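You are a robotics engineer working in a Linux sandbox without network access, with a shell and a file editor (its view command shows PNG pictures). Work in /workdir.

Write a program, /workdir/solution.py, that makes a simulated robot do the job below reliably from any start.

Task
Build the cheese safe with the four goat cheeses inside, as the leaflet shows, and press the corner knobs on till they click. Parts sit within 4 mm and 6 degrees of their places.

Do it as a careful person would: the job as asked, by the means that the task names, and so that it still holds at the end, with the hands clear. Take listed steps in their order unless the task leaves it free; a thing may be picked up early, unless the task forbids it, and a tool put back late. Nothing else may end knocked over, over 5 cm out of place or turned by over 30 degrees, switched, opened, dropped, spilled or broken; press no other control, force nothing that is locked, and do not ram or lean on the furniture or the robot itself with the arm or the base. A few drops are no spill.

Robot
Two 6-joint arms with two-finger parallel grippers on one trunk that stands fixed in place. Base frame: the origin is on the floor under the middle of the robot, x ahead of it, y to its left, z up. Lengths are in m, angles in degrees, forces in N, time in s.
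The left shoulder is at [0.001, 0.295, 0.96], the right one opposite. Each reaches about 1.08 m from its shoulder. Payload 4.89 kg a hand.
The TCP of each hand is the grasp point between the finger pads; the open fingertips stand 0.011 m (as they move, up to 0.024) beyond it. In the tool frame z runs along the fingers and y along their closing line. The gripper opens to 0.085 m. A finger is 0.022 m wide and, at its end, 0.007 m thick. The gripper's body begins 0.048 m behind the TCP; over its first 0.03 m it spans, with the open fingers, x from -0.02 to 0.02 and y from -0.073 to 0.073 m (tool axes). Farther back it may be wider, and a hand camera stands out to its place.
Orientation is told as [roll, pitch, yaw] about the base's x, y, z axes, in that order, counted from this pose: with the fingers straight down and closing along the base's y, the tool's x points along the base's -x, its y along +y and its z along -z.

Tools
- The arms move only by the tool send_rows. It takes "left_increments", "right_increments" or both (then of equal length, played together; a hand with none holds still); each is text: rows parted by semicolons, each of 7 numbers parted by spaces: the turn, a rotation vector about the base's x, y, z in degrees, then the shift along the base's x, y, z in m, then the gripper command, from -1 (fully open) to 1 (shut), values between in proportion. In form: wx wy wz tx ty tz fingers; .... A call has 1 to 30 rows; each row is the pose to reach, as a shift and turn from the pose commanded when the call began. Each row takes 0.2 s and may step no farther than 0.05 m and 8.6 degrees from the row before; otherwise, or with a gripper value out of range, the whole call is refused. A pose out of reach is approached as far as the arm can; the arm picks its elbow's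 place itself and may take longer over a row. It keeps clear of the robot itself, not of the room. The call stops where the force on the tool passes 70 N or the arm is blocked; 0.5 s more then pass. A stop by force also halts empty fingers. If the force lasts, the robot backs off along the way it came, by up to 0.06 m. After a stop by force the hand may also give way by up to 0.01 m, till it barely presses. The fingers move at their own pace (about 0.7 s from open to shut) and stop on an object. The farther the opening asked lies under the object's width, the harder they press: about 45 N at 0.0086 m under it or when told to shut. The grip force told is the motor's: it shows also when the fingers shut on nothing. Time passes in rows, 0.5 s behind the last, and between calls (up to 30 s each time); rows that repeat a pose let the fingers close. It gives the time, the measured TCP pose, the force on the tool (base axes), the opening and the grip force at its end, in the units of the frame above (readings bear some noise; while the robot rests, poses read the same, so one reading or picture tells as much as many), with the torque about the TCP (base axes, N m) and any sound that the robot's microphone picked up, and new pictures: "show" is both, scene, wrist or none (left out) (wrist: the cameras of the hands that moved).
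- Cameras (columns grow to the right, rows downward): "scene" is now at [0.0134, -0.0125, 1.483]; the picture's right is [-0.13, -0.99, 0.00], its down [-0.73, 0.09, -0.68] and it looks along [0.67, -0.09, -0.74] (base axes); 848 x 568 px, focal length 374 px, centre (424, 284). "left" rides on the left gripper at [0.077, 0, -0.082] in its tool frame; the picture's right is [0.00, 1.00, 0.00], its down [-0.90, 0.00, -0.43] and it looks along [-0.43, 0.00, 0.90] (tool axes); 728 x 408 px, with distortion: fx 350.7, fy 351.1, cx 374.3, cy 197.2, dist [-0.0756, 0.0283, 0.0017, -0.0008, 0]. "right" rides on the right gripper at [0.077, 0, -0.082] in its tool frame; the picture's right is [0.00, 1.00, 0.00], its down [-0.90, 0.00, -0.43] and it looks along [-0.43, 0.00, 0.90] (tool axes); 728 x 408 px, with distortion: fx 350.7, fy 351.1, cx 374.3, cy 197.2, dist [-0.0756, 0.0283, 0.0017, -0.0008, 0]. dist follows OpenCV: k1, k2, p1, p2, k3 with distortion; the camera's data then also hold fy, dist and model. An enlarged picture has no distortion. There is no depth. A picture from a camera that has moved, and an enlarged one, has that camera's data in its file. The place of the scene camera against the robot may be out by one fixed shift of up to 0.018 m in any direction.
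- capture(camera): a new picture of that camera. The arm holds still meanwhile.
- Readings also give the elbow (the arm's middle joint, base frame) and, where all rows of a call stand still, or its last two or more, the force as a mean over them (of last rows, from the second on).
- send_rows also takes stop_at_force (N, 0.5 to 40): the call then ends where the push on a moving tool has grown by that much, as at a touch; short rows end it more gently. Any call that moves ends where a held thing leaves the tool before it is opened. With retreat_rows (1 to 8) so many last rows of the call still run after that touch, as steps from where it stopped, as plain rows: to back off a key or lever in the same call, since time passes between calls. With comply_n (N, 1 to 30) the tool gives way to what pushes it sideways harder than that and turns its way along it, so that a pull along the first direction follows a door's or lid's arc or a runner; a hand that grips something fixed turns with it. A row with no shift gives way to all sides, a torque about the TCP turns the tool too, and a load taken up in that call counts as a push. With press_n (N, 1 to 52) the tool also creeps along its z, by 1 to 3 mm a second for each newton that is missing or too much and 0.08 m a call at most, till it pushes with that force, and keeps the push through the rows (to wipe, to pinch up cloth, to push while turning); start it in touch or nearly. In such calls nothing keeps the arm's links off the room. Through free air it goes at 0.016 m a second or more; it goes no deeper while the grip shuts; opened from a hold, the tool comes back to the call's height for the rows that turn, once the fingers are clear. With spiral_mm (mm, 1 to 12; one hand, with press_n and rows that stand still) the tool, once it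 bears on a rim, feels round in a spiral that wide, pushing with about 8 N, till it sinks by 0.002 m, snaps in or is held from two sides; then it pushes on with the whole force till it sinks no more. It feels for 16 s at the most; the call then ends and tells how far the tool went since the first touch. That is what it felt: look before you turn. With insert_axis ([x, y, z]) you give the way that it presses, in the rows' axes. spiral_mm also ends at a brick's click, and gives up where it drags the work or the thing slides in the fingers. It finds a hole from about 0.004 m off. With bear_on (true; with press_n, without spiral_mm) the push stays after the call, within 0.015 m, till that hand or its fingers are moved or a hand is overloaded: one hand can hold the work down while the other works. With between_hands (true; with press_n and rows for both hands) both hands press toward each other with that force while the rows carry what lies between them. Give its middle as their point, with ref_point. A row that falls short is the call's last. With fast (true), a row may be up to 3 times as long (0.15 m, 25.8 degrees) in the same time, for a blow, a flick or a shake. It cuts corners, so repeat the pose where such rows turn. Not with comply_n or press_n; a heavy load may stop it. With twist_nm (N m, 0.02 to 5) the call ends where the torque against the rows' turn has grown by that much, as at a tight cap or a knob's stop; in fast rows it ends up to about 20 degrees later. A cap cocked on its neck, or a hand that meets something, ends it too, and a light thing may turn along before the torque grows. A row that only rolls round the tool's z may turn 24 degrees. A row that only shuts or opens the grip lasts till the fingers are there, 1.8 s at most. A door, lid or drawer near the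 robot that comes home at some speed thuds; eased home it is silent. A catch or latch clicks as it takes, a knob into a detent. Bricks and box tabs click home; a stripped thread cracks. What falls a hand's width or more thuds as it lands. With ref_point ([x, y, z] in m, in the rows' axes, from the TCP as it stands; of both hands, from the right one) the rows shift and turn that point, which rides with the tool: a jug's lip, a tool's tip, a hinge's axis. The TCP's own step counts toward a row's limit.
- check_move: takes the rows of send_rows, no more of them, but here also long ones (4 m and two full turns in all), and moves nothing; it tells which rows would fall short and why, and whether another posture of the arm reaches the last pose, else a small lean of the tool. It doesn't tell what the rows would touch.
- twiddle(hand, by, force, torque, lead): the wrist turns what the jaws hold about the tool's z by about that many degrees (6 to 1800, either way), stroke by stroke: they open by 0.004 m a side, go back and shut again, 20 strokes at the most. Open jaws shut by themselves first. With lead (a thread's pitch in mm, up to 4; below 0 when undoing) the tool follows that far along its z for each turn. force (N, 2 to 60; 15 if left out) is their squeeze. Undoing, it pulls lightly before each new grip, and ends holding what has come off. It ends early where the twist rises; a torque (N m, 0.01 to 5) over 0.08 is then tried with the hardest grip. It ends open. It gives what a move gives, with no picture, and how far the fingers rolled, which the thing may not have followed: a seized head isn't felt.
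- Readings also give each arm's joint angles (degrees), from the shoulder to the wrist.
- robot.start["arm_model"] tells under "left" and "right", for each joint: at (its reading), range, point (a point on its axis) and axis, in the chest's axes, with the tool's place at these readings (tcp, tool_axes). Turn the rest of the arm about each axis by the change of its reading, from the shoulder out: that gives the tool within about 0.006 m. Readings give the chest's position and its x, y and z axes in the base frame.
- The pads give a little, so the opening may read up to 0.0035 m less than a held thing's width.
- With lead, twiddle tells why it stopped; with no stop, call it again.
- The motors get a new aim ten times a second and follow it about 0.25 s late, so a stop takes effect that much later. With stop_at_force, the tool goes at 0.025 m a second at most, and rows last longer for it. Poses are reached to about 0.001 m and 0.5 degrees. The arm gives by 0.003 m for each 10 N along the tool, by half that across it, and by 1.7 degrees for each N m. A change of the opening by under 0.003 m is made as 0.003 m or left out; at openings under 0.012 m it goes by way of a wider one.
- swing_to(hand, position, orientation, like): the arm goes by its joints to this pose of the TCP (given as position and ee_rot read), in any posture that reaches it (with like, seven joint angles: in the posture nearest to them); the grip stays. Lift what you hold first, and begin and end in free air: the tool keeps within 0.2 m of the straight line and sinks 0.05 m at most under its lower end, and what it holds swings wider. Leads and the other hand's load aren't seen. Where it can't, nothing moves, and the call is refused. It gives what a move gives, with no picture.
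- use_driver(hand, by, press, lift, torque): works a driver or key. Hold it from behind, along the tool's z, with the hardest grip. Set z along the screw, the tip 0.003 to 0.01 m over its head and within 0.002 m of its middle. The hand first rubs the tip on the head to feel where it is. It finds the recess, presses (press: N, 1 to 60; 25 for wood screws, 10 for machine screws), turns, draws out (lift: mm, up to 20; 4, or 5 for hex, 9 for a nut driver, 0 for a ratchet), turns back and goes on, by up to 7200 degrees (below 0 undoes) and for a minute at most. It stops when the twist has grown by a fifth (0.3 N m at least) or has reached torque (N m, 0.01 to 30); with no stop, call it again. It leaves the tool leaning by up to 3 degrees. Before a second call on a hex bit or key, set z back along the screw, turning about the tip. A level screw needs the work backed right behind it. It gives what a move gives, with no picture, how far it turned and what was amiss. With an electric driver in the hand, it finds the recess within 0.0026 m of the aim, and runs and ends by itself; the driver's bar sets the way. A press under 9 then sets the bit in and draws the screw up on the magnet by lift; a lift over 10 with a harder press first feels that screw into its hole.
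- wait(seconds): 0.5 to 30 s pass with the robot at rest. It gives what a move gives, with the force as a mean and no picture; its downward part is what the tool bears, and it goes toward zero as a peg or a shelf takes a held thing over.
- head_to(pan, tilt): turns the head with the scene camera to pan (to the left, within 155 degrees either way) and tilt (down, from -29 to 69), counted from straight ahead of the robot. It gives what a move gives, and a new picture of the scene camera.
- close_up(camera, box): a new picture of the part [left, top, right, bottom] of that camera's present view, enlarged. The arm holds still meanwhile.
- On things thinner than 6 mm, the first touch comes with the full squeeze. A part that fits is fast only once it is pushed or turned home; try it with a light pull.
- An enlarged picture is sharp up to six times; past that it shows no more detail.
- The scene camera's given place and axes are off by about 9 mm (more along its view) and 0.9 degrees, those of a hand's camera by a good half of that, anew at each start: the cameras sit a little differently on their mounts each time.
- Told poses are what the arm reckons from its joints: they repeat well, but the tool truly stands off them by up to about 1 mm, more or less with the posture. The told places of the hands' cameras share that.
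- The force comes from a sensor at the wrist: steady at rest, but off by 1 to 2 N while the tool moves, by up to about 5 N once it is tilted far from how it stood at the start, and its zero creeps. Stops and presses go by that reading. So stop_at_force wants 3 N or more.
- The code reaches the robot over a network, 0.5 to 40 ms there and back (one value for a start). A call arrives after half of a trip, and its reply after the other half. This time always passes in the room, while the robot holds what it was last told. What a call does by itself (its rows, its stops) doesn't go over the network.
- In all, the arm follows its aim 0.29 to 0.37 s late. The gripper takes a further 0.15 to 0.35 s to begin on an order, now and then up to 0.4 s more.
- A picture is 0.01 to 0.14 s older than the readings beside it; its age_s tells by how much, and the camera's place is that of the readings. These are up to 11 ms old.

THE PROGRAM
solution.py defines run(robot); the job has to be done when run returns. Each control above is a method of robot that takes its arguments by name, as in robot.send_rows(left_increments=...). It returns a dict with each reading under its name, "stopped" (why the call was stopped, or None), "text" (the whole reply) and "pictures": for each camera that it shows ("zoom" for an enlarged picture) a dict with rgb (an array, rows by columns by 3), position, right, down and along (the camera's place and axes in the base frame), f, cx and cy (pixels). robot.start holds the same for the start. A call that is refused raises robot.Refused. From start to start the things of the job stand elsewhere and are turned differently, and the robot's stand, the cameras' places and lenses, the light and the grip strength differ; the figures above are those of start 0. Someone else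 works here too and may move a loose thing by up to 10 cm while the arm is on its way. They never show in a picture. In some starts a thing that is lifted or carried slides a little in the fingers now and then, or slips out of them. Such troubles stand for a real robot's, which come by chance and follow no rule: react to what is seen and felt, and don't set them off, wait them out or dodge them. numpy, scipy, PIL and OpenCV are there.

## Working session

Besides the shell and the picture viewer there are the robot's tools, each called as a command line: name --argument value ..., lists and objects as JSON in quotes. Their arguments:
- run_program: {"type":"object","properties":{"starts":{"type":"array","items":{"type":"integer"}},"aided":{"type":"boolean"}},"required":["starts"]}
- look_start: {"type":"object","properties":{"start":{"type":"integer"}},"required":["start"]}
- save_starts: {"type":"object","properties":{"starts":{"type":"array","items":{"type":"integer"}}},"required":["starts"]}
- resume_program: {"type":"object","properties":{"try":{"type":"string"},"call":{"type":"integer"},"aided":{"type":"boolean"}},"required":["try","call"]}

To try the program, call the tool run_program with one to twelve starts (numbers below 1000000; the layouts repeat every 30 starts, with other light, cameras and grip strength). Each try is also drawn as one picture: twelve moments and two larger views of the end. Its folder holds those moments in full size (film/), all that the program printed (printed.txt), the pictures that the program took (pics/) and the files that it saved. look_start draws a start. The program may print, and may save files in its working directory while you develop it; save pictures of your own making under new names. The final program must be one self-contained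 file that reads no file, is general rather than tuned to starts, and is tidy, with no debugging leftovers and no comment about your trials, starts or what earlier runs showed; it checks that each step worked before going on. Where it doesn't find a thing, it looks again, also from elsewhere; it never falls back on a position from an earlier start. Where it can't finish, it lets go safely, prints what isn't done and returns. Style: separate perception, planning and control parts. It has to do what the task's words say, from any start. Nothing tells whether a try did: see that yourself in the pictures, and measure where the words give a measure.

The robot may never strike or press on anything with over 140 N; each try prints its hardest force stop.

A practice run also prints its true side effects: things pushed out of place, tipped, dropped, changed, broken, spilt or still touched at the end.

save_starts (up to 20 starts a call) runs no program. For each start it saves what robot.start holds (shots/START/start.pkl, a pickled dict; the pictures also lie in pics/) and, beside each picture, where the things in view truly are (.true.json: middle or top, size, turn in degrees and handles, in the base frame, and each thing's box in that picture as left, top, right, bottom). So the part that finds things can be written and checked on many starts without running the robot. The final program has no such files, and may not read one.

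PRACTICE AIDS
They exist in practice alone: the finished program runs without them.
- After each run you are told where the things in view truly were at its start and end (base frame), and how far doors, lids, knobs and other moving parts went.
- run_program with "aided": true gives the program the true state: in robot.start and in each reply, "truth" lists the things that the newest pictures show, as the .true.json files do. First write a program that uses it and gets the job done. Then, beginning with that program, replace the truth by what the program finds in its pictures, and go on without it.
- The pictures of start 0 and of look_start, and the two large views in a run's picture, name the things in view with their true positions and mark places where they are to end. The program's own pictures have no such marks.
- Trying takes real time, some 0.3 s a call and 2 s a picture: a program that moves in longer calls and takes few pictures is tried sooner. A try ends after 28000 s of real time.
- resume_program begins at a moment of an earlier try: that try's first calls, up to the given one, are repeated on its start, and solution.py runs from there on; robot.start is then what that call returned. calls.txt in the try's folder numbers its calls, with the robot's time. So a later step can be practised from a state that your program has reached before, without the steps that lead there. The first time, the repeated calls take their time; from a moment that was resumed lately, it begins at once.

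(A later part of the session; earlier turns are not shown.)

```bash
cd /workdir; cat src/00_head.py src/10_geom.py src/20_kit.py
```

```text
"""Builds the cheese safe of the leaflet with the right arm; the left one helps to set fallen parts upright.

The program has four parts: geometry (the shapes of the kit and of the hand), perception (finding
and measuring things in pictures), planning (grasps and collision-free paths) and control (moving
the arm and carrying out the leaflet's steps). Lengths are in metres, angles in degrees, forces in
newtons; a pose is a 4 x 4 matrix in the base frame unless its name says otherwise.
"""

import collections
import contextlib
import copy
import functools
import itertools
import re
from dataclasses import dataclass, field, replace

import cv2
import numpy as np
from scipy import ndimage
from scipy.optimize import linear_sum_assignment
from scipy.spatial import ConvexHull
from scipy.spatial.transform import Rotation

# ======================================================================================
# Geometry
# ======================================================================================

X, Y, Z = np.eye(3)


def unit(vector):
    return vector / np.maximum(np.linalg.norm(vector, axis=-1, keepdims=True), 1e-12)


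def frame(rotation, position):
    result = np.eye(4)
    result[:3, :3] = rotation
    result[:3, 3] = position
    return result


def shift(vector):
    return frame(np.eye(3), vector)


def turn(rotation_vector):
    return frame(Rotation.from_rotvec(rotation_vector, degrees=True).as_matrix(), (0, 0, 0))


def inverse(pose):
    return frame(pose[:3, :3].T, -pose[:3, :3].T @ pose[:3, 3])


def apply(pose, points):
    return np.asarray(points) @ pose[:3, :3].T + pose[:3, 3]


def apply_each(poses, points):
    return points @ poses[..., :3, :3].swapaxes(-1, -2) + poses[..., None, :3, 3]


def difference(start, end):
    """The turn and the shift, both about the base's axes, that lead from one pose to another."""
    rotation = Rotation.from_matrix(end[:3, :3] @ start[:3, :3].T)
    return rotation.as_rotvec(degrees=True), end[:3, 3] - start[:3, 3]


def displaced(pose, rotation_vector, vector):
    return frame(turn(rotation_vector)[:3, :3] @ pose[:3, :3], pose[:3, 3] + vector)


def raised(pose, height):
    return shift(height * Z) @ pose


def at_height(pose, other):
    return raised(pose, other[2, 3] - pose[2, 3])


def yaw_of(pose):
    return np.degrees(np.arctan2(pose[1, 0], pose[0, 0]))


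def levelled(pose):
    return shift(pose[:3, 3]) @ turn(yaw_of(pose) * Z)


def distance(first, second):
    return np.linalg.norm(first[:3, 3] - second[:3, 3])


def angle_between(first, second):
    return np.degrees(np.arccos(np.clip(unit(first) @ unit(second), -1, 1)))


def turn_between(first, second):
    return np.linalg.norm(difference(first, second)[0])


def tilt_of(pose):
    return np.degrees(np.arccos(pose[..., 2, 2].clip(-1, 1)))


def about(point, rotation_vector):
    return shift(point) @ turn(rotation_vector) @ shift(-np.asarray(point))


class Solid:
    """The convex hull of some points."""

    def __init__(self, points):
        hull = ConvexHull(points)
        self.corners = hull.points[hull.vertices]
        self.triangles = hull.points[hull.simplices]
        self.planes = np.unique(hull.equations.round(7), axis=0)
        self.centre = self.corners.mean(axis=0)
        self.radius = np.linalg.norm(self.corners - self.centre, axis=1).max()
        normals = hull.equations[:, :3]
        self.edges = np.array([
            [*hull.points[np.delete(hull.simplices[face], corner)], normals[face], normals[other]]
            for face in range(len(normals)) for corner, other in enumerate(hull.neighbors[face])
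            if other > face and normals[face] @ normals[other] < 0.9999])

    def gap(self, points):
        """How far points lie outside (a lower bound; negative inside)."""
        return (points @ self.planes[:, :3].T + self.planes[:, 3]).max(axis=-1)

    def hides(self, points, eye, inset):
        """Whether the solid, shrunk by inset, stands between each point and the eye."""
        height = points @ self.planes[:, :3].T + self.planes[:, 3] + inset
        rate = (eye - points) @ self.planes[:, :3].T
        crossing = -height / np.where(np.abs(rate) < 1e-12, 1e-12, rate)
        enter = np.where(rate < 0, crossing, 0).max(axis=1).clip(0)
        return enter < np.where(rate >= 0, crossing, 1).min(axis=1).clip(max=1)


def box(xs, ys, zs):
    return Solid(list(itertools.product(xs, ys, zs)))


def block(half_x, half_y, bottom, top):
    return box((-half_x, half_x), (-half_y, half_y), (bottom, top))


def circle(radius, height, centre=(0, 0), sides=32):
    angles = np.arange(sides) * 2 * np.pi / sides
    return np.c_[centre[0] + radius * np.cos(angles), centre[1] + radius * np.sin(angles),
                 np.full(sides, height)]


def square(half, height, centre=(0, 0)):
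    return np.array([[centre[0] + a * half, centre[1] + b * half, height]
                     for a, b in ((1, 1), (-1, 1), (-1, -1), (1, -1))])


def turned_solid(*profile, sides=32):
    """A convex solid of revolution from (radius, height) pairs."""
    return Solid(np.vstack([circle(radius, height, sides=sides) for radius, height in profile]))


def peg(radius, bottom, top):
    return turned_solid((radius, bottom), (radius, top), sides=16)


class Shape:
    """A union of solids, with marks (closed lines) on faces that look up."""

    PIECE = 0.002

    def __init__(self, solids, marks=()):
        self.solids = solids
        self.marks = marks
        self.corners = np.vstack([solid.corners for solid in solids])
        self.centre = (self.corners.min(axis=0) + self.corners.max(axis=0)) / 2
        self.radius = np.linalg.norm(self.corners - self.centre, axis=1).max()

    def gap(self, points):
        return np.min([solid.gap(points) for solid in self.solids], axis=0)

    def middle(self, pose):
        return apply(pose, self.centre)

    def moved(self, pose):
        return Shape([Solid(apply(pose, solid.corners)) for solid in self.solids],
                     [apply(pose, mark) for mark in self.marks])

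    def __add__(self, other):
        return Shape([*self.solids, *other.solids], [*self.marks, *other.marks])

    def skin(self):
        """Points all over the surface, corners first; the larger a solid, the wider apart."""
        points = []
        for solid in self.solids:
            pitch = np.clip(solid.radius / 3, 0.006, 0.014)
            shares = np.linspace(0, 1, int(4 * solid.radius / pitch) + 2)
            weights = np.array([[a, b, 1 - a - b] for a in shares for b in shares if a + b < 1.0001])
            cloud = np.vstack([solid.corners, (weights @ solid.triangles).reshape(-1, 3)])
            first = np.unique(np.round(cloud / pitch), axis=0, return_index=True)[1]
            points.append(cloud[np.union1d(first, np.arange(len(solid.corners)))])
        return np.vstack(points)

    def core(self):
        """Some points that lie evenly spread in the shape."""
        points = np.random.default_rng(0).uniform(self.corners.min(axis=0), self.corners.max(axis=0), (4000, 3))
        return points[self.gap(points) < -0.001][:80]

    def _cut(self, edges):
        pieces = []
        for start, end, first, second in edges:
            count = int(np.ceil(np.linalg.norm(end - start) / self.PIECE))
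            knots = np.linspace(start, end, count + 1)
            pieces += [[a, b, first, second] for a, b in zip(knots, knots[1:])]
        return np.array(pieces).reshape(-1, 4, 3)

    def pieces(self):
        """Short pieces of the union's edges and marks: two ends and two face normals each."""
        pieces = self._cut(np.vstack([solid.edges for solid in self.solids]))
        middle, first, second = pieces[:, :2].mean(axis=1), pieces[:, 2], pieces[:, 3]
        beside = [self.gap(middle + 1e-4 * unit(way)) < 0
                  for way in (first - 0.5 * second, second - 0.5 * first, first + second)]
        real = (beside[0] == beside[1]) & ~beside[2]
        lines = [[a, b, Z, Z] for mark in self.marks for a, b in zip(mark, np.roll(mark, 1, axis=0))]
        return np.vstack([pieces[real], self._cut(lines)])

    def sharp(self):
        cosine = np.einsum("ij,ij->i", self.pieces[:, 2], self.pieces[:, 3])
        return (cosine < 0.8) | (cosine > 0.99999)

    def outline(self, eye):
        """The ends of the pieces that show as lines from the eye, given in the shape's frame."""
        facing = np.einsum("ij,ikj->ik", eye - self.pieces[:, 0], self.pieces[:, 2:]) > 0
        shown = (facing[:, 0] != facing[:, 1]) | (facing[:, 0] & self.sharp)
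        return self.pieces[shown, 0], self.pieces[shown, 1]

    def hides(self, points, eye, inset):
        hidden = np.zeros(len(points), bool)
        sight = unit(points - eye)
        for solid in self.solids:
            toward = solid.centre - eye
            near = (toward @ toward - (sight @ toward) ** 2 < (solid.radius - inset) ** 2) & ~hidden
            if near.any():
                hidden[near] = solid.hides(points[near], eye, inset)
        return hidden


@dataclass(frozen=True)
class Hold:
    """How the fingers take a part. Heights count from the part's underside."""

    height: float   # middle of the stretch that the pads close on
    depth: float    # how far the fingertips reach past that
    lowest: float   # no fingertip goes lower
    width: float    # the part's width between the pads
    opening: float  # the opening to come and go with
    step: float     # degrees between the directions in which the fingers may close
    leans: tuple    # how far the fingers may lean about that line, toward the camera's side and from it
    squeeze: float = None  # the grip force for a soft part; others get the full grip


@dataclass(frozen=True)
class Catch:
    """How the fingers can take a part that has fallen."""

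    opening: float       # the opening to come with
    places: tuple        # poses on the part; the fingers come down their z and close along their y
    leans: tuple         # how far the fingers may lean about that y
    depths: tuple        # how far the fingertips may reach past a place, the best first
    skews: tuple = (0,)  # how far the pads may slant to the faces until the part is lifted


@dataclass(frozen=True, eq=False)
class Kind:
    """A sort of part. Its frame lies in the middle of its underside, with z up."""

    name: str
    shape: Shape         # as the cameras see it
    body: Shape          # a simpler form, to keep clear of
    contrasts: tuple     # (upright solid, height, tone): how a section stands out from around it
    symmetry: float      # it is the same after this turn; 0 if it is round
    slots: tuple = ()    # its places in the safe, in the floor's frame
    hold: Hold = None
    catch: Catch = None
    lookalike: float = 0  # it looks much the same after this turn
    echoes: tuple = ()   # and after these shifts
    flips: tuple = ()    # and from afar, once it has fallen, after these turns about its middle
    clear: float = 0.65  # with less of its outline on edges than this, it may have fallen over
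    gauze: Shape = None
    stand: Shape = None  # what props it up on the board
    travel: float = 0    # the way from where it can first touch the safe to its place
    force: float = 4     # the push with which it is put in
    press: float = 18    # the push that takes it home where it sticks
    aside: float = 0     # how far off its place it is held for the camera to see past it

    @property
    def half_width(self):
        return np.abs(self.body.corners[:, :2]).max()

    @property
    def height(self):
        return self.body.corners[:, 2].max()


LIGHTER, BROWNER = (0.12, 0, 0), (-0.3, 0.25, -0.25)
YELLOWER, GREYER = (0, 0.1, 0), (0, -0.1, 0)
GREENER, REDDER = (0, 0, 0.15), (0, 0, -0.5)

CORNERS = ((-1, -1), (1, -1), (1, 1), (-1, 1))
POST_PITCH = 0.075
FLOOR_TOP, SLATE_TOP, RACK_TOP, WALL_TOP, ROOF_TOP, PIN_TOP = 0.03, 0.0305, 0.0415, 0.147, 0.157, 0.168


def on_each_side(offset):
    """A place at the front of the safe, and the same at its right, back and left."""
    return tuple(turn(angle * Z) @ shift(offset) for angle in (0, 90, 180, 270))


def in_each_corner(pitch, height):
    return tuple(shift((a * pitch, b * pitch, height)) for a, b in CORNERS)


def spun(heights, step):
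    return tuple(shift(height * Z) @ turn(spin * Z) for height in heights for spin in range(0, 360, step))


def either_way(least, most):
    return tuple(lean for lean in range(-most, most + 1, 15) if abs(lean) >= least)


def describe_floor():
    plate, slate = block(0.095, 0.095, 0, FLOOR_TOP), block(0.063, 0.063, FLOOR_TOP, SLATE_TOP)
    holes = [square(0.0061, FLOOR_TOP, (a * POST_PITCH, b * POST_PITCH)) for a, b in CORNERS]
    return Kind("floor", Shape([plate], [square(0.063, SLATE_TOP), *holes]), Shape([plate]),
                ((plate, FLOOR_TOP, YELLOWER), (slate, SLATE_TOP, GREYER)), symmetry=90)


def describe_rack():
    slats = [box((-0.062, 0.062), (y - 0.0055, y + 0.0055), (0.007, 0.011))
             for y in np.linspace(-0.0565, 0.0565, 8)]
    handle = [turned_solid((0.006, 0.011), (0.006, 0.05)),
              turned_solid((0.006, 0.05), (0.008, 0.057), (0.008, 0.0666), (0.004, 0.069))]
    grate = block(0.062, 0.062, 0, 0.011)
    return Kind("rack", Shape(slats + handle), Shape([grate, peg(0.008, 0.011, 0.069)]),
                ((grate, 0.011, YELLOWER),), symmetry=180, lookalike=90, slots=(shift(SLATE_TOP * Z),),
                echoes=(0.016 * Y, -0.016 * Y), flips=(90 * Z,),
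                hold=Hold(0.062, 0.012, 0.02, 0.016, 0.04, 15, (-30, 30)),
                catch=Catch(0.03, spun((0.061,), 15), either_way(0, 90), (0.01,)))


def describe_cheese():
    wheel = turned_solid((0.0232, 0), (0.025, 0.005), (0.025, 0.017), (0.0235, 0.0213), (0.0231, 0.0218),
                         (0.0225, 0.022))
    return Kind("cheese", Shape([wheel]), Shape([peg(0.025, 0, 0.022)]), ((wheel, 0.018, LIGHTER),),
                symmetry=0, slots=in_each_corner(0.033, RACK_TOP), force=3, clear=0.75, flips=(180 * X,),
                hold=Hold(0.012, 0.008, 0.004, 0.0496, 0.062, 15, (-45, 45), squeeze=6),
                catch=Catch(0.06, spun((0.011,), 15), either_way(0, 90), (0.008, 0.003)))


def describe_post():
    """The grooves face +x and +y."""
    span = (0.019, 0.136)
    column = [box((-0.01, 0.005), (-0.01, 0.005), span), box((0.005, 0.01), (-0.01, -0.004), span),
              box((-0.01, -0.004), (0.005, 0.01), span), box((0.004, 0.01), (0.004, 0.01), span)]
    tenon = Solid(np.vstack([square(0.0045, 0), square(0.006, 0.003), square(0.006, 0.019)]))
    pin = turned_solid((0.004, 0.136), (0.004, 0.154), (0.00225, 0.157))
    shaft, socket = block(0.01, 0.01, *span), block(0.015, 0.015, 0, 0.016)
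    return Kind("post", Shape([*column, tenon, pin]), Shape([shaft, tenon, peg(0.004, 0.136, 0.157)]),
                ((socket, 0.004, BROWNER), (socket, 0.014, BROWNER),
                 (shaft, 0.03, LIGHTER), (shaft, 0.08, YELLOWER), (shaft, 0.134, LIGHTER)),
                symmetry=360, lookalike=90, slots=on_each_side((-POST_PITCH, -POST_PITCH, 0.011)),
                hold=Hold(0.122, 0.013, 0.03, 0.02, 0.036, 90, (-30, 30)), flips=(180 * X, 90 * Z, 180 * Z, 270 * Z),
                catch=Catch(0.032, spun(np.linspace(0.034, 0.122, 5), 90), either_way(30, 150), (0.008, 0.005, 0.002),
                            (0, 15, -15)),
                stand=Shape([socket]), travel=0.019, force=8)


def describe_panel(name, tone, slots, symmetry, trim=()):
    """The panel runs along x, and -y is its outer side."""
    rails = [block(0.056, 0.0035, 0, 0.012), block(0.056, 0.0035, 0.105, 0.117)]
    stiles = [Solid([[side * x, face * (0.0035 - bevel), z] for face in (-1, 1)
                     for z, bevel in ((0, 0.0015), (0.003, 0), (0.114, 0), (0.117, 0.0015))
                     for x in (0.056, 0.0693 - bevel)]) for side in (-1, 1)]
    clips = [box((x - 0.01, x + 0.01), (-0.01, 0.01), (0, 0.013)) for x in (-0.05, 0.05)]
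    joints = [np.array([(x, -0.003, 0.117), (x, 0.003, 0.117)]) for x in (-0.056, 0.056)]
    sheet = block(0.0693, 0.0035, 0, 0.117)
    edges = tuple(shift(0.0585 * Z) @ turn(side * Y) @ shift((along, 0, out - 0.006)) @ turn(spin * Z)
                  for side, out in ((0, 0.0585), (90, 0.0693), (180, 0.0585), (270, 0.0693))
                  for along in (-0.04, -0.02, 0, 0.02, 0.04) for spin in (0, 180))
    return Kind(name, Shape([*rails, *stiles, *trim], joints), Shape([sheet, *trim]),
                ((sheet, 0.007, tone), (sheet, 0.112, tone), *((stile, 0.06, tone) for stile in stiles)),
                symmetry, slots, lookalike=180,
                echoes=tuple(step * 0.0045 * X for step in (-3, -2, -1, 1, 2, 3)),
                flips=(180 * X, 180 * Y, 180 * Z, 90 * Y), gauze=Shape([block(0.056, 0.0005, 0.012, 0.105)]),
                hold=Hold(0.111, 0.012, 0.03, 0.007, 0.026, 180, (-25, 25)), stand=Shape(clips),
                catch=Catch(0.022, edges, either_way(0, 45), (0.012, 0.007, 0.003), (0, 18, -18, 35, -35)),
                travel=WALL_TOP - FLOOR_TOP, force=8)


def describe_roof():
    plate = block(0.095, 0.095, 0, 0.01)
    handle = [turned_solid((0.009, 0.01), (0.009, 0.02)),
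              turned_solid((0.009, 0.02), (0.014, 0.024), (0.014, 0.036), (0.009, 0.04))]
    holes = [circle(0.0046, 0.01, (a * POST_PITCH, b * POST_PITCH), 16) for a, b in CORNERS]
    return Kind("roof", Shape([plate, *handle], [circle(0.015, 0.01), *holes]),
                Shape([plate, peg(0.014, 0.01, 0.04)]),
                ((plate, 0.01, YELLOWER), (handle[1], 0.032, BROWNER)), symmetry=90,
                slots=(shift(WALL_TOP * Z),), hold=Hold(0.03, 0.01, 0.014, 0.028, 0.05, 5, (-60, -30)),
                catch=Catch(0.042, spun((0.03,), 15), either_way(0, 75), (0.01, 0.005)),
                travel=PIN_TOP - WALL_TOP, force=12, aside=0.1)


def describe_knob():
    dome = [(0.00985 * np.cos(angle), 0.012 + 0.011 * np.sin(angle))
            for angle in np.radians((0, 18, 36, 54, 72, 85))]
    cap = turned_solid((0.00985, 0), *dome)
    return Kind("knob", Shape([cap]), Shape([peg(0.01, 0, 0.023)]), ((cap, 0.011, BROWNER),),
                symmetry=0, slots=in_each_corner(POST_PITCH, ROOF_TOP),
                hold=Hold(0.008, 0.005, 0.003, 0.0197, 0.038, 15, (-25, 25)), clear=0.85,
                catch=Catch(0.032, spun((0.007,), 15), either_way(0, 120), (0.007, 0.0035, 0.002)),
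                flips=(180 * X, *(angle * axis for angle in (45, 90, 135) for axis in circle(1, 0, sides=8))),
                travel=PIN_TOP - ROOF_TOP, force=12, press=38)


LABEL = box((-0.031, 0.031), (-0.0038, -0.003), (0.106, 0.116))
CATCH = box((-0.004, 0.004), (-0.0135, -0.003), (0.002, 0.01))
WALLS = on_each_side((0, -POST_PITCH, FLOOR_TOP))

FLOOR = describe_floor()
RACK = describe_rack()
CHEESE = describe_cheese()
POST = describe_post()
PANEL = describe_panel("gauze panel", GREENER, WALLS[1:], 180)
FRONT = describe_panel("front panel", REDDER, WALLS[:1], 360, (LABEL, CATCH))
ROOF = describe_roof()
KNOB = describe_knob()
LEAFLET_STEPS = (RACK, CHEESE, POST, PANEL, FRONT, ROOF, KNOB)

DOWN = turn(180 * Y)
CAMERA_PLACE = np.array([0.077, 0, -0.082])
FULL_OPENING = 0.085
FINGER_HALF_WIDTH = 0.011


def fingertip(opening):
    """How far the fingertips stand beyond the tool's centre; they move on an arc."""
    return np.sqrt(0.0575 ** 2 - (opening / 2 - 0.0055) ** 2) - 0.033


def open_pads():
    """The pads of the open fingers as the hand's camera sees them: rubber and backing, with round ends."""
    tip, radius = 0.0103, 0.005
    side = [(FINGER_HALF_WIDTH, tip - 0.0375),
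            *((FINGER_HALF_WIDTH - radius * (1 - np.cos(angle)), tip - radius * (1 - np.sin(angle)))
              for angle in np.radians((0, 30, 60, 90)))]
    return Shape([Solid([(a * x, b * (FULL_OPENING / 2 + y), z) for a in (-1, 1) for x, z in side for y in layer])
                  for b in (-1, 1) for layer in ((0, 0.0012), (0.0014, 0.0064))])


@functools.lru_cache(maxsize=None)
def fingers(opening):
    """The two fingers in the tool's frame: pad, finger, inner and outer link of each."""
    tip, inner, spread = fingertip(opening), opening / 2, opening / FULL_OPENING
    knuckle_y, knuckle_z = 0.064 + 0.009 * np.sqrt(spread), -0.064 - 0.024 * spread
    pad = [(FINGER_HALF_WIDTH, inner + y, tip + z) for y in (0, 0.007) for z in (0, -0.0375)]
    finger = [(x, inner + y, tip + z) for x, y, z in (
        (0.008, 0.007, -0.008), (0.008, 0.013, -0.016), (0.0135, 0.001, -0.039), (0.0135, 0.013, -0.039),
        (0.0135, 0.031, -0.047), (0.0135, 0.031, -0.058), (0.0135, 0.001, -0.058))]
    inner_link = [(0.02, y, z) for y, z in (
        (inner + 0.003, tip - 0.04), (inner + 0.013, tip - 0.042), (inner + 0.013, tip - 0.05),
        (0.021, -0.08), (0.006, -0.08), (0.006, -0.072))]
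    outer_link = [(0.022, y, z) for y, z in (
        (inner + 0.031, tip - 0.047), (knuckle_y, knuckle_z + 0.004), (knuckle_y, knuckle_z - 0.006),
        (0.03, -0.092), (0.02, -0.06))]
    return Shape([Solid([(a * x, side * y, z) for a in (-1, 1) for x, y, z in piece])
                  for side in (-1, 1) for piece in (pad, finger, inner_link, outer_link)])


@functools.lru_cache(maxsize=None)
def hand(opening):
    """The whole hand in the tool's frame: fingers, palm, body and camera."""
    camera = apply(shift(CAMERA_PLACE) @ turn(-25.4 * Y), block(0.022, 0.026, -0.032, 0.004).corners)
    return fingers(opening) + Shape([block(0.022, 0.04, -0.08, -0.048), peg(0.04, -0.15, -0.075), Solid(camera)])
```

```bash
cd /workdir; cat src/38_world.py src/40_plan.py
```

```text
@dataclass(eq=False)
class Part:
    kind: Kind
    pose: np.ndarray
    views: tuple = ()  # once it has fallen: the views that show how it lies

    @property
    def middle(self):
        return self.kind.shape.middle(self.pose)


@functools.lru_cache(maxsize=None)
def skeleton(posts, roofed):
    """The floor with the posts in the given slots, and perhaps the roof: what the safe is measured by."""
    pieces = [POST.shape.moved(POST.slots[slot]) for slot in posts]
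    return sum(pieces + [ROOF.shape.moved(ROOF.slots[0])] * roofed, FLOOR.shape)


class World:
    """What is known of the table: the board, the safe so far, and the parts that are still loose."""

    BOARD_THICKNESS = 0.012
    STRAY = 0.12  # how far around its last place a thing is looked for

    def __init__(self, board):
        self.set_board(board)
        self.built = []     # (kind, slot) of each part in the safe
        self.proud = set()  # the slots whose knobs may not be pressed home
        self.loose = []
        self.stands = []    # a Part for each stand, of the kind that it is for
        self.helper = []    # the bodies of the other arm while it holds a part
        self.palette = None
        self.last_seen = board.pose  # the pose of the part that was lost last

    def set_board(self, board):
        """Takes the table as endless, and all behind the board as the leaflet's."""
        back = board.ys[1]
        table = block(1.5, 1.5, -0.1, -self.BOARD_THICKNESS)
        slab = box(board.xs, board.ys, (-0.1, 0))
        leaflet = Solid([(x, back + y, z) for x in (-0.6, 0.6)
                         for y, z in ((0, 0), (0.05, 0.28), (0.3, 0.28), (0.3, 0))])
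        self.board, self.floor = board, board.pose.copy()
        self.ground, self.leaflet = (Shape([table, slab]), board.pose), (Shape([leaflet]), board.pose)

    def free_slots(self, kind):
        return [slot for slot in range(len(kind.slots)) if (kind, slot) not in self.built]

    def loose_parts(self, kind):
        return [part for part in self.loose if part.kind is kind]

    def missing(self, kind):
        return len(self.free_slots(kind)) - len(self.loose_parts(kind))

    def lose(self, part, under=None):
        """Counts a part as missing, since it was at its place or fell from under a pose."""
        self.loose = [other for other in self.loose if other is not part]
        self.last_seen = part.pose if under is None else at_height(under, self.board.pose)

    def unknown(self):
        """The room over the board in which a missing part may stand, as a list of bodies."""
        heights = [kind.height for kind in LEAFLET_STEPS if self.missing(kind)]
        room = self.board.widened(0.1, 0)
        return [(Shape([box(room.xs, room.ys, (0, max(heights)))]), room.pose)] if heights else []

    def skeleton(self):
        return skeleton(tuple(sorted(slot for kind, slot in self.built if kind is POST)), (ROOF, 0) in self.built)

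    def contents(self):
        """The bodies in the safe that don't belong to its skeleton."""
        return [(kind.body, self.floor @ kind.slots[slot]) for kind, slot in self.built
                if kind not in (POST, ROOF)]

    def around(self, without=None):
        """The bodies around the safe, save for one part and the stand that it is in."""
        stands = [stand for stand in self.stands if without is None or not self.stands_in(without, stand)]
        return ([(part.kind.body, part.pose) for part in self.loose if part is not without]
                + [(stand.kind.stand, stand.pose) for stand in stands])

    @staticmethod
    def stands_in(part, stand):
        return part.kind is stand.kind and distance(part.pose, stand.pose) < 0.02 and tilt_of(part.pose) < 10

    def bodies(self, without=None):
        """All bodies on the board, save for a loose part or a (kind, slot) in the safe."""
        built = [(kind.body, self.floor @ kind.slots[slot]) for kind, slot in self.built if (kind, slot) != without]
        return [(FLOOR.body, self.floor), *built, *self.around(without if isinstance(without, Part) else None)]

    def scenery(self):
        """All that the cameras are known to show, as (sort, shape, pose)."""
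        board, table = self.board, self.board.widened(0.13, 0.012)
        parts = [Part(FLOOR, self.floor), *self.loose,
                 *(Part(kind, self.floor @ kind.slots[slot]) for kind, slot in self.built)]
        return [("board", Shape([box(board.xs, board.ys, (-self.BOARD_THICKNESS, 0))]), board.pose),
                ("table", Shape([box(table.xs, table.ys, (-0.03, -self.BOARD_THICKNESS))]), board.pose),
                *(("stand", stand.kind.stand, stand.pose) for stand in self.stands),
                *(("gauze", part.kind.gauze, part.pose) for part in parts if part.kind.gauze),
                *((part.kind, part.kind.shape, part.pose) for part in parts)]

    def align(self, views):
        sights = [(self.skeleton(), self.floor, [*self.contents(), *self.around()]),
                  *((part.kind.shape, part.pose, self.bodies(part)) for part in self.loose)]
        for view in views:
            align(view, sights)

    def find(self, kind, count, views, area, witnesses, without=None):
        others = [(shape, pose) for shape, pose in self.bodies(without) if shape is not kind.stand]
        return find(kind, count, views, area, others, witnesses)

    def search(self, kind, views):
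        """Adds the parts of a kind that are still missing and stand on the board."""
        for fit in self.find(kind, self.missing(kind), views, self.board.widened(0.1, 0.05), 2):
            self.loose.append(Part(kind, fit.pose))
            if kind.stand:
                self.stands.append(Part(kind, fit.pose))

    def suspects(self, kind, views):
        """Where a missing part may lie by these views, the likeliest first."""
        area = self.board.widened(0.16, 0.07, pitch=0.004)
        if kind not in self.palette.chances:
            return [Part(kind, fit.pose) for fit in self.find(kind, 1, views, area, 1)]
        volume = Volume(kind, views, self.scenery(), self.palette, area, (-0.014, 0.22))
        fits = [measure_stray(kind, guess, views[-6:], self.bodies(), self.ground, self.last_seen)
                for guess in volume.guesses(3)]
        note("suspects", fits, kind, self)
        return [Part(kind, fit.pose) for fit in fits if fit.quality > 0.45 and self.has_room(kind, fit.pose)]

    def has_room(self, kind, pose, without=None):
        return not overlaps(kind, pose, [self.ground, *self.bodies(without)], 0.006)

    def measure_fallen(self, part, views, origin):
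        """Fits a fallen part in these views and its earlier ones, and tells whether these bear it out."""
        kind, others = part.kind, [*self.bodies(part), *self.helper]
        part.views = (*part.views, *views)[-4:]
        rough = measure_stray(kind, part.pose, part.views, others, self.ground, origin)
        fit = measure_freely(kind, rough.pose, views, others, 0.001)
        note("fallen", part, rough, fit, self)
        part.pose = settled(kind, fit.pose)
        return fit.convincing and fit.witnesses(40) == len(views) and self.has_room(kind, part.pose, part)

    def find_near(self, part, views):
        area = Area(part.pose, (-self.STRAY, self.STRAY), (-self.STRAY, self.STRAY))
        return self.find(part.kind, 1, views, area, 1, part)

    def measure_loose(self, part, view):
        """Fits a loose part anew and tells whether it is there. If it isn't, it counts as missing."""
        found = self.measure_fallen(part, [view], part.pose) if part.views else self.measure_standing(part, view)
        if not found:
            self.lose(part)
        return found

    def measure_standing(self, part, view):
        """Fits a part that stands, also round about in case it was moved, and tells whether it is there."""
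        fit = measure_surely(part.kind, part.pose, [view], self.bodies(part))
        if fit.quality < max(0.8, part.kind.clear):
            fit = max([fit, *self.find_near(part, [view])], key=lambda fit: fit.quality)
        note("loose", part.kind.name, fit, part.pose)
        turned_round = part.kind is FRONT and turn_between(part.pose, fit.pose) > 60
        if not fit.convincing or fit.quality < part.kind.clear or turned_round:
            return False
        part.pose = fit.pose
        return True

    def notice_moves(self, views, without):
        """Follows those other loose parts that the views show elsewhere now; tells whether there were any."""
        moved = False
        for part in self.loose:
            if part is without or part.kind.stand or part.views:
                continue
            fit = measure(part.kind, part.pose, views, self.bodies(part), 0.002)
            if fit.length > 4000 * part.kind.shape.radius and fit.quality < 0.45:
                found = self.find_near(part, views)
                note("gone", part.kind.name, fit.quality, fit.length, [fit.quality for fit in found])
                if found and found[0].quality > 0.75:
                    part.pose, moved = found[0].pose, True
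        return moved

    def read_label(self, views):
        """Turns the loose front panel the way that its label shows; tells whether the views show that."""
        for part in self.loose_parts(FRONT):
            poses = part.pose, part.pose @ turn(180 * Z)
            evidence = [label_evidence(pose, views, self.bodies(part)) for pose in poses]
            note("label", evidence)
            part.pose = poses[np.argmax(evidence)]
            return max(evidence) > 0.05
        return False

    def take_stock(self, kind, floor, views):
        """Checks the slots of a kind against the views. A part that is off its place counts as loose."""
        spread = (0.003, 0.003, 0.0015, 0.5, 0.5, 2 * bool(kind.symmetry))
        for slot, seat in enumerate(kind.slots):
            filled = (kind, slot) in self.built
            if not filled and not self.missing(kind):
                continue
            fit = fit_shape(kind.shape, floor @ seat, views, spread, self.bodies((kind, slot)),
                            reaches=(0.006, 0.003, 0.0015, 0.001))
            note("placed", kind.name, fit, floor @ seat, slot)
            if fit.length < 3000 * kind.shape.radius or 0.4 < fit.quality < 0.7:
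                continue
            rotation, vector = difference(floor @ seat, fit.pose)
            if kind is KNOB and (vector[2] > 0.002 or not filled) and fit.convincing:
                self.proud.add(slot)
                vector[2] = 0
            self.built = [entry for entry in self.built if entry != (kind, slot)]
            if fit.convincing and np.linalg.norm(vector) < 0.003 and np.linalg.norm(rotation) < 4:
                self.built.append((kind, slot))
            elif fit.convincing:
                self.loose.append(Part(kind, levelled(fit.pose)))
            elif filled:
                self.last_seen = floor @ seat

    def measure_safe(self, views, taken_up=None, held=()):
        """Fits the safe, also round about in case it was moved.

        The pose's slight tilt is the wrist's, and holds for these views alone.
        """

        def fitted(guess, doubt, reaches):
            moved = guess @ inverse(self.floor)
            others = [*((shape, moved @ pose) for shape, pose in self.contents()),
                      *self.around(taken_up), *held]
            return fit_shape(self.skeleton(), guess, views, (doubt, doubt, 0.0007, 0.25, 0.25, 250 * doubt), others,
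                             reaches=reaches)

        fit = fitted(self.floor, 0.002, (0.004, 0.002, 0.001))
        if fit.quality < 0.7:
            kind, level = (FLOOR, 0) if self.free_slots(ROOF) else (ROOF, WALL_TOP)
            area = Area(self.floor @ shift(level * Z), (-self.STRAY, self.STRAY), (-self.STRAY, self.STRAY))
            for _, pose in spot(kind, views, area, 5):
                quarter = 90 * (yaw_of(inverse(self.floor) @ pose) > 45)
                found = fitted(pose @ shift(-level * Z) @ turn(-quarter * Z), 0.006, (0.012, 0.006, 0.003, 0.001))
                if found.length > 300 and found.quality > max(fit.quality + 0.1, 0.7):
                    fit = found
        if fit.convincing:
            self.floor = levelled(fit.pose)
            self.floor[2, 3] = self.board.pose[2, 3]
        return fit


def measure_held(kind, grip, tool, views, others):
    """Fits the part in the hand, which may have slid along the pads or turned between them."""
    guess = tool @ inverse(grip)
    upward = guess[:3, 2]
    closing = unit(np.cross(upward, np.cross(tool[:3, 1], upward)))
    pads = frame(np.column_stack([np.cross(closing, upward), closing, upward]),
                 apply(tool, (fingertip(kind.hold.width) - kind.hold.depth) * Z))
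    twist = 0.5 if kind.symmetry else 0

    def fitted(along, down, swing):
        slid = pads @ shift((along, 0, -down)) @ turn(swing * Y) @ inverse(pads)
        return fit_shape(kind.shape, slid @ guess, views, (0.0012, 0.0005, 0.0008, 0.25, 0.6, twist), others,
                         axes=slid @ pads, reaches=(0.003, 0.0015, 0.001, 0.0006))

    firm = fitted(0, 0, 0)
    if firm.quality > 0.87:
        return firm
    starts = [*itertools.product((0,), (0, 0.004, 0.008, 0.012), (-6, -3, 0, 3, 6)),
              *itertools.product((-0.013, -0.008, -0.004, 0.004, 0.008, 0.013), (0, 0.005), (0,))]
    slipped = max((fitted(*start) for start in starts), key=lambda fit: fit.quality)
    return slipped if slipped.quality > firm.quality + 0.06 else firm


# ======================================================================================
# Planning
# ======================================================================================

ROW_SHIFT, ROW_TURN = 0.045, 8.2
HOVER = 0.012


def backed_off(tool, length):
    return tool @ shift(-length * Z)


def stand_off(kind):
    """How far behind its grasp the hand stops to look at a part."""
    return kind.height - kind.hold.height + kind.hold.depth + 0.035


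def approach(kind, grip, skew=0):
    """The tool's poses on its way to a grip: where it looks at the part, comes round it, and closes on it."""
    slant = about(fingertip(kind.hold.width) * Z, skew * X) if skew else np.eye(4)
    entry = backed_off(grip, 0.016) @ slant
    return backed_off(entry, stand_off(kind) - 0.016), entry, grip @ slant


def lean_of(tool):
    return tilt_of(tool @ DOWN)


def entry_height(kind):
    """How far above its place a part is brought through the open air."""
    return HOVER + (PIN_TOP - FLOOR_TOP if kind in (PANEL, FRONT) else kind.travel)


def leaning(spin, lean):
    """The tool turned about the upright, with its fingers leaning away from the camera's side."""
    return turn(spin * Z) @ turn(-lean * Y) @ DOWN


@functools.lru_cache(maxsize=None)
def grips(kind):
    """The tool's poses in the part's frame, by spin and lean, and the leans."""
    hold = kind.hold
    leans = np.arange(hold.leans[0], hold.leans[1] + 1, 5)
< truncated lines 305-376 >
                corners = apply(pose, solid.corners)
                self.solids.append((normals, solid.planes[:, 3] - normals @ pose[:3, 3],
                                    corners.min(axis=0), corners.max(axis=0)))

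    def gaps(self, points, far):
        """How far each point is from the nearest body, up to far."""
        flat = points.reshape(-1, 3)
        gaps = np.full(len(flat), far)
        columns = flat.T.copy()
        for normals, offsets, low, high in self.solids:
            near = np.flatnonzero(columns[2] < high[2] + far)
            for axis in (0, 1):
                values = columns[axis, near]
                near = near[(values > low[axis] - far) & (values < high[axis] + far)]
            gaps[near] = np.minimum(gaps[near], (flat[near] @ normals.T + offsets).max(axis=1))
        return gaps.reshape(points.shape[:-1])


@dataclass
class Job:
    """One part to be put into one slot or, where it has none, to be set upright."""

    part: Part
    grip: np.ndarray  # the tool in the part's frame
    slot: int = None
    seat: np.ndarray = field(default_factory=lambda: np.eye(4))  # how the part is to end, in the floor's frame
    skew: float = 0

    @property
    def kind(self):
        return self.part.kind

    @property
    def opening(self):
        return self.kind.catch.opening if self.slot is None else self.kind.hold.opening

    def approach(self):
        return approach(self.kind, self.part.pose @ self.grip, self.skew)

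    def skin(self):
        """Points on the shut hand and the part in it, in the tool's frame."""
        return np.vstack([hand(self.kind.hold.width).skin, apply(inverse(self.grip), self.kind.body.skin)])

    def hover(self, floor):
        """The tool's pose from which the camera sees both the part and its place."""
        above = raised(floor @ self.seat @ self.grip, entry_height(self.kind))
        return shift(-self.kind.aside * unit(above[:3, 0] * (X + Y))) @ above


@dataclass
class Route:
    line: np.ndarray  # its corners, in the coordinates of Kinematics
    rows: list        # the tool's poses
    cost: float


class Planner:
    """Chooses grasps, viewpoints and routes that the arm reaches without touching anything."""

    SPARE_REACH = 0.006
    IMPOSSIBLE = 1e4

    def __init__(self, kinematics, world):
        self.kinematics = kinematics
        self.world = world
        self.misses = []  # the tool's poses in which the fingers failed to take a part

    def obstacles(self, held=None, extra=()):
        """What stands in the way of the empty hand, or of the hand with that part."""
        world = self.world
        others = [(stand.kind.stand, stand.pose) for stand in world.stands] if held else world.helper
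        return Obstacles([world.ground, world.leaflet, *world.bodies(held), *others, *extra])

    def lift(self, part, pose):
        """How far the part has to be raised from a pose to get clear of all around it."""
        rises = np.arange(0, 0.2, 0.002)
        points = apply(pose, part.kind.body.skin) + (rises[:, None, None] - 0.004) * Z
        return rises[np.argmax(self.obstacles(part).gaps(points, 0.01).min(axis=1) > 0.0075)]

    def clearance(self, tools, skin, obstacles, far=0.025):
        """The least gap of the skin (points in the tool's frame) and the arm; -1 where out of reach."""
        spare, _, links = self.kinematics.solve(tools)
        reached = spare > self.SPARE_REACH
        radius = self.kinematics.LINK_RADIUS
        gaps = np.full(spare.shape, -1.0)
        gaps[reached] = np.minimum(obstacles.gaps(apply_each(tools[reached], skin), far).min(axis=-1),
                                   obstacles.gaps(links[reached], far + radius).min(axis=-1) - radius)
        return gaps

    def strain(self, stages, most_lean=65):
        """How bad it is for the arm to reach each tool's pose, in all of its stages."""
        spare = np.min([self.kinematics.solve(stage)[0] for stage in stages], axis=0)
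        possible = (spare > self.SPARE_REACH) & (lean_of(stages[0]) < most_lean)
        return np.where(possible, 1500 * np.maximum(0.03 - spare, 0), self.IMPOSSIBLE)

    def distrust(self, tools):
        """How much each pose is like one in which a grasp has failed."""
        return sum(150 * (np.abs((tools - miss)[..., :3, :] * (1, 1, 1, 30)).max(axis=(-2, -1)) < 0.3)
                   for miss in self.misses)

    def add_crowding(self, costs, tools, skin, obstacles, wanted, least=0.002):
        """Raises the costs of those poses that leave less room than is wanted."""
        possible = costs < self.IMPOSSIBLE
        gaps = self.clearance(tools[possible], skin, obstacles, wanted)
        costs[possible] += np.where(gaps >= least, 2000 * (wanted - gaps), self.IMPOSSIBLE)

    def grip_costs(self, kind, pose, rise, obstacles):
        """How bad each grip is for a part that stands at the pose and is lifted or lowered by rise."""
        tools = pose @ grips(kind)[0]
        stages = [tools, *(backed_off(tools, length) for length in (0.008, 0.025, stand_off(kind))),
                  raised(tools, rise)]
        costs = self.strain(stages) + self.distrust(tools)
        for stage, wanted in zip(stages, (0.002, 0.008, 0.008, 0.016)):
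            self.add_crowding(costs, stage, hand(kind.hold.opening).skin, obstacles, wanted)
        return costs, self.kinematics.solve(tools)[1]

    def jobs(self, parts, here):
        """Ways to put one of these parts, all of one kind, into a free slot, the best first.

        Parts are shared out so that the last slot can still be filled when the others are.
        """
        world, kind = self.world, parts[0].kind
        (tools, leans), slots = grips(kind), world.free_slots(kind)
        picks = [self.grip_costs(kind, part.pose, self.lift(part, part.pose), self.obstacles()) for part in parts]
        filled = self.obstacles(parts[0], [(kind.body, world.floor @ kind.slots[slot]) for slot in slots])
        places = [self.grip_costs(kind, world.floor @ kind.slots[slot], entry_height(kind), filled) for slot in slots]
        turns = np.arange(0, 360, kind.symmetry or kind.hold.step)
        spin_now = self.kinematics.solve(here)[1]
        totals = np.empty((len(parts), len(slots), len(turns), *tools.shape[:2]))
        for i, j, k in np.ndindex(totals.shape[:3]):
            pick_cost, pick_spin = picks[i]
            place_cost, place_spin = (np.roll(values, -round(turns[k] / kind.hold.step), axis=0)
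                                      for values in places[j])
            totals[i, j, k] = (pick_cost + place_cost + np.abs(leans) + 0.3 * np.abs(place_spin - pick_spin)
                               + 0.05 * np.abs(pick_spin - spin_now))
        shared = np.full(totals.shape[:2], 500.0)
        shared[linear_sum_assignment(np.minimum(totals.min(axis=(2, 3, 4)), self.IMPOSSIBLE))] = 0
        shared += 600 * np.array([[distance(part.pose, world.floor)] for part in parts])
        totals += shared[:, :, None, None, None]
        offered = set()
        for flat in np.argsort(totals, axis=None)[:np.sum(totals < self.IMPOSSIBLE)]:
            i, j, k, spin, lean = np.unravel_index(flat, totals.shape)
            manner = i, spin * kind.hold.step // 60
            if manner not in offered:
                offered.add(manner)
                note("job", kind.name, slots[j], turns[k], spin * kind.hold.step, leans[lean], totals.flat[flat])
                yield totals.flat[flat], Job(parts[i], tools[spin, lean], slots[j],
                                             kind.slots[slots[j]] @ turn(turns[k] * Z))

    def choose(self, parts, here):
        """The best job for one of these parts, counting the way to its slot, or None."""
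        options = []
        for count, (cost, job) in enumerate(self.jobs(parts, here) if parts else ()):
            if count >= 20 or len(options) >= 3 or any(total < cost + 60 for total, _ in options):
                break
            lifted = raised(job.part.pose @ job.grip, self.lift(job.part, job.part.pose))
            route = self.carry_route(job, lifted, job.hover(self.world.floor))
            if route:
                options.append((cost + 2 * route.cost, job))
                note("option", route.cost, len(route.rows))
        return min(options, key=lambda option: option[0])[1] if options else None

    def carry_route(self, job, start, goal, extra=()):
        return self.route(start, goal, job.skin(), self.obstacles(job.part, extra), inverse(job.grip)[:3, 3])

    def knob_press(self, slot):
        """The pose in which the shut fingers stand on the knob in this slot, or None."""
        seat = self.world.floor @ KNOB.slots[slot]
        tools = seat @ grips(KNOB)[0]
        tools[..., :3, 3] = apply(seat, KNOB.height * Z) - fingertip(0.0) * tools[..., :3, 2]
        costs = self.strain([tools, raised(tools, 2 * HOVER)]) + lean_of(tools)
        return tools[np.unravel_index(costs.argmin(), costs.shape)] if costs.min() < self.IMPOSSIBLE else None

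    def viewpoint(self, target, heading, lean, obstacles, height):
        """A pose over the target with the camera on it, at about that heading, lean and height; or None."""
        swings, tilts, heights = np.array(list(itertools.product(
            np.arange(-180, 180, 15), np.arange(-20, 41, 10), height - np.array((0, 0.03, 0.06))))).T
        tools = np.array([leaning(heading + swing, tilt) for swing, tilt in zip(swings, tilts)])
        cameras, sights = tools[:, :3, :3] @ CAMERA_PLACE, tools[:, :3, :3] @ turn(-17 * Y)[:3, 2]
        tools[:, :3, 3] = target - cameras + sights * ((heights + cameras[:, 2]) / sights[:, 2])[:, None]
        gaps = self.clearance(tools, hand(FULL_OPENING).skin, obstacles)
        usable = (gaps > 0.02) & (self.kinematics.solve(tools)[0] > 0.015)
        costs = 0.3 * np.abs(swings) + np.abs(tilts - lean) - 300 * heights + self.IMPOSSIBLE * ~usable
        return tools[np.argmin(costs)] if usable.any() else None

    @staticmethod
    def detours(start, goal, count):
        """Lines of six corners from start to goal: straight, over the top, and round about."""
        upward, way = np.eye(6)[2], goal - start
        lines = [[start] * 3 + [goal] * 3]
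        for top in max(start[2], goal[2]) + np.arange(0, 0.25, 0.02):
            above = start + (top - start[2]) * upward, goal + (top - goal[2]) * upward
            for share in (0, 0.2, 0.4, 0.6):
                climb = above[0] + share * (above[1] - above[0])
                lines.append([start, climb + (start[2] - top) * upward, climb, above[1], goal, goal])
        generator = np.random.default_rng(0)
        rises = generator.uniform(0, 0.16, (count, 2, 1)) * generator.integers(0, 2, (count, 2, 1))
        vias = start + np.sort(generator.uniform(-0.3, 1.3, (count, 2))).clip(0, 1)[..., None] * way
        vias[..., :2] += generator.normal(0, 0.05, (count, 1, 2)) + generator.normal(0, 0.025, (count, 2, 2))
        vias[..., 2] += 0.18 * generator.uniform(0, 1, (count, 1)) ** 2
        vias[::2, 0, 2] = start[2] + rises[::2, 0, 0]
        ends = np.array([start, goal]) + rises * upward
        return np.array(lines + [[start, first, *via, last, goal] for (first, last), via in zip(ends, vias)])

    def efforts(self, lines, load):
        """The rows that each line takes. They count more where a load (a point in the tool's frame)
        is high up, or could fall off the table."""
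        legs = np.diff(lines, axis=1)
        rows = np.ceil(np.maximum(np.linalg.norm(legs[..., :3], axis=2) / ROW_SHIFT,
                                  np.linalg.norm(legs[..., 3:], axis=2) / ROW_TURN) - 0.01)
        rows += 0.7 * (rows > 0)
        if load is not None:
            board, places = self.world.board, self.kinematics.poses(lines.reshape(-1, 6)) @ (*load, 1)
            _, across, height = apply(inverse(board.pose), places[:, :3]).T
            risks = (25 * height + 150 * np.maximum(board.ys[0] + 0.04 - across, 0)).reshape(lines.shape[:2])
            rows *= 1 + (risks[:, 1:] + risks[:, :-1]) / 2
        return rows.sum(axis=1)

    def route(self, start, goal, skin, obstacles, load=None):
        """A quick way from start to goal with room to spare, or None."""
        kinematics = self.kinematics
        ends = kinematics.coordinates(start), kinematics.coordinates(goal)
        end_gaps = self.clearance(np.array([start, goal]), skin, obstacles)

        def room(samples):
            gaps = self.clearance(kinematics.poses(samples), skin, obstacles)
            unavoidable = np.minimum(*(gap + 0.25 * np.linalg.norm(samples[:, :3] - end[:3], axis=1)
                                       for gap, end in zip(end_gaps, ends)))
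            return np.min(gaps[gaps < unavoidable - 0.001], initial=0.025)

        def improved(best, lines):
            for effort, line in sorted(zip(self.efforts(lines, load), lines), key=lambda pair: pair[0]):
                if best and effort > best.cost:
                    break
                rows = to_rows(line)
                steps = np.arange(0.25, len(rows) - 0.99, 0.25)
                samples = np.column_stack([np.interp(steps, np.arange(len(rows)), column) for column in rows.T])
                for stride in (7, 1):
                    least = room(samples[stride // 2::stride])
                    cost = effort + 1000 * (0.025 - least)
                    if least < 0.005 or best and cost > best.cost:
                        break
                else:
                    best = Route(line, list(kinematics.poses(rows[1:])), cost)
            return best

        best = improved(None, self.detours(*ends, 200)) or improved(None, self.detours(*ends, 1000))
        generator = np.random.default_rng(0)
        for _ in range(6 if best and load is not None else 0):
            best = improved(best, variations(best.line, generator))
        return best


def variations(line, generator, count=40):
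    """Lines like this one, with some of the inner corners moved a little or toward a neighbour."""
    lines = np.tile(line, (count, 1, 1))
    lines[:, 1:-1, :3] += generator.normal(0, 0.015, (count, 4, 3)) * generator.integers(0, 2, (count, 4, 1))
    for other in lines:
        corner = generator.integers(1, 5)
        other[corner] += min(generator.uniform(0, 2), 1) * (other[corner + generator.choice((-1, 1))] - other[corner])
    return lines


def to_rows(line):
    """Cuts a line of corners into rows; the arm waits a row at each sharp corner so as not to cut it."""
    rows, previous = [line[0]], np.zeros(3)
    for start, end in zip(line, line[1:]):
        step = end - start
        size = max(np.linalg.norm(step[:3]) / ROW_SHIFT, np.linalg.norm(step[3:]) / ROW_TURN)
        if size < 0.01:
            continue
        if previous.any() and angle_between(previous, step[:3]) > 35:
            rows.append(start)
        rows += list(np.linspace(start, end, int(np.ceil(size)) + 1)[1:])
        previous = step[:3]
    return np.array(rows + [line[-1]] * (len(rows) == 1))
```

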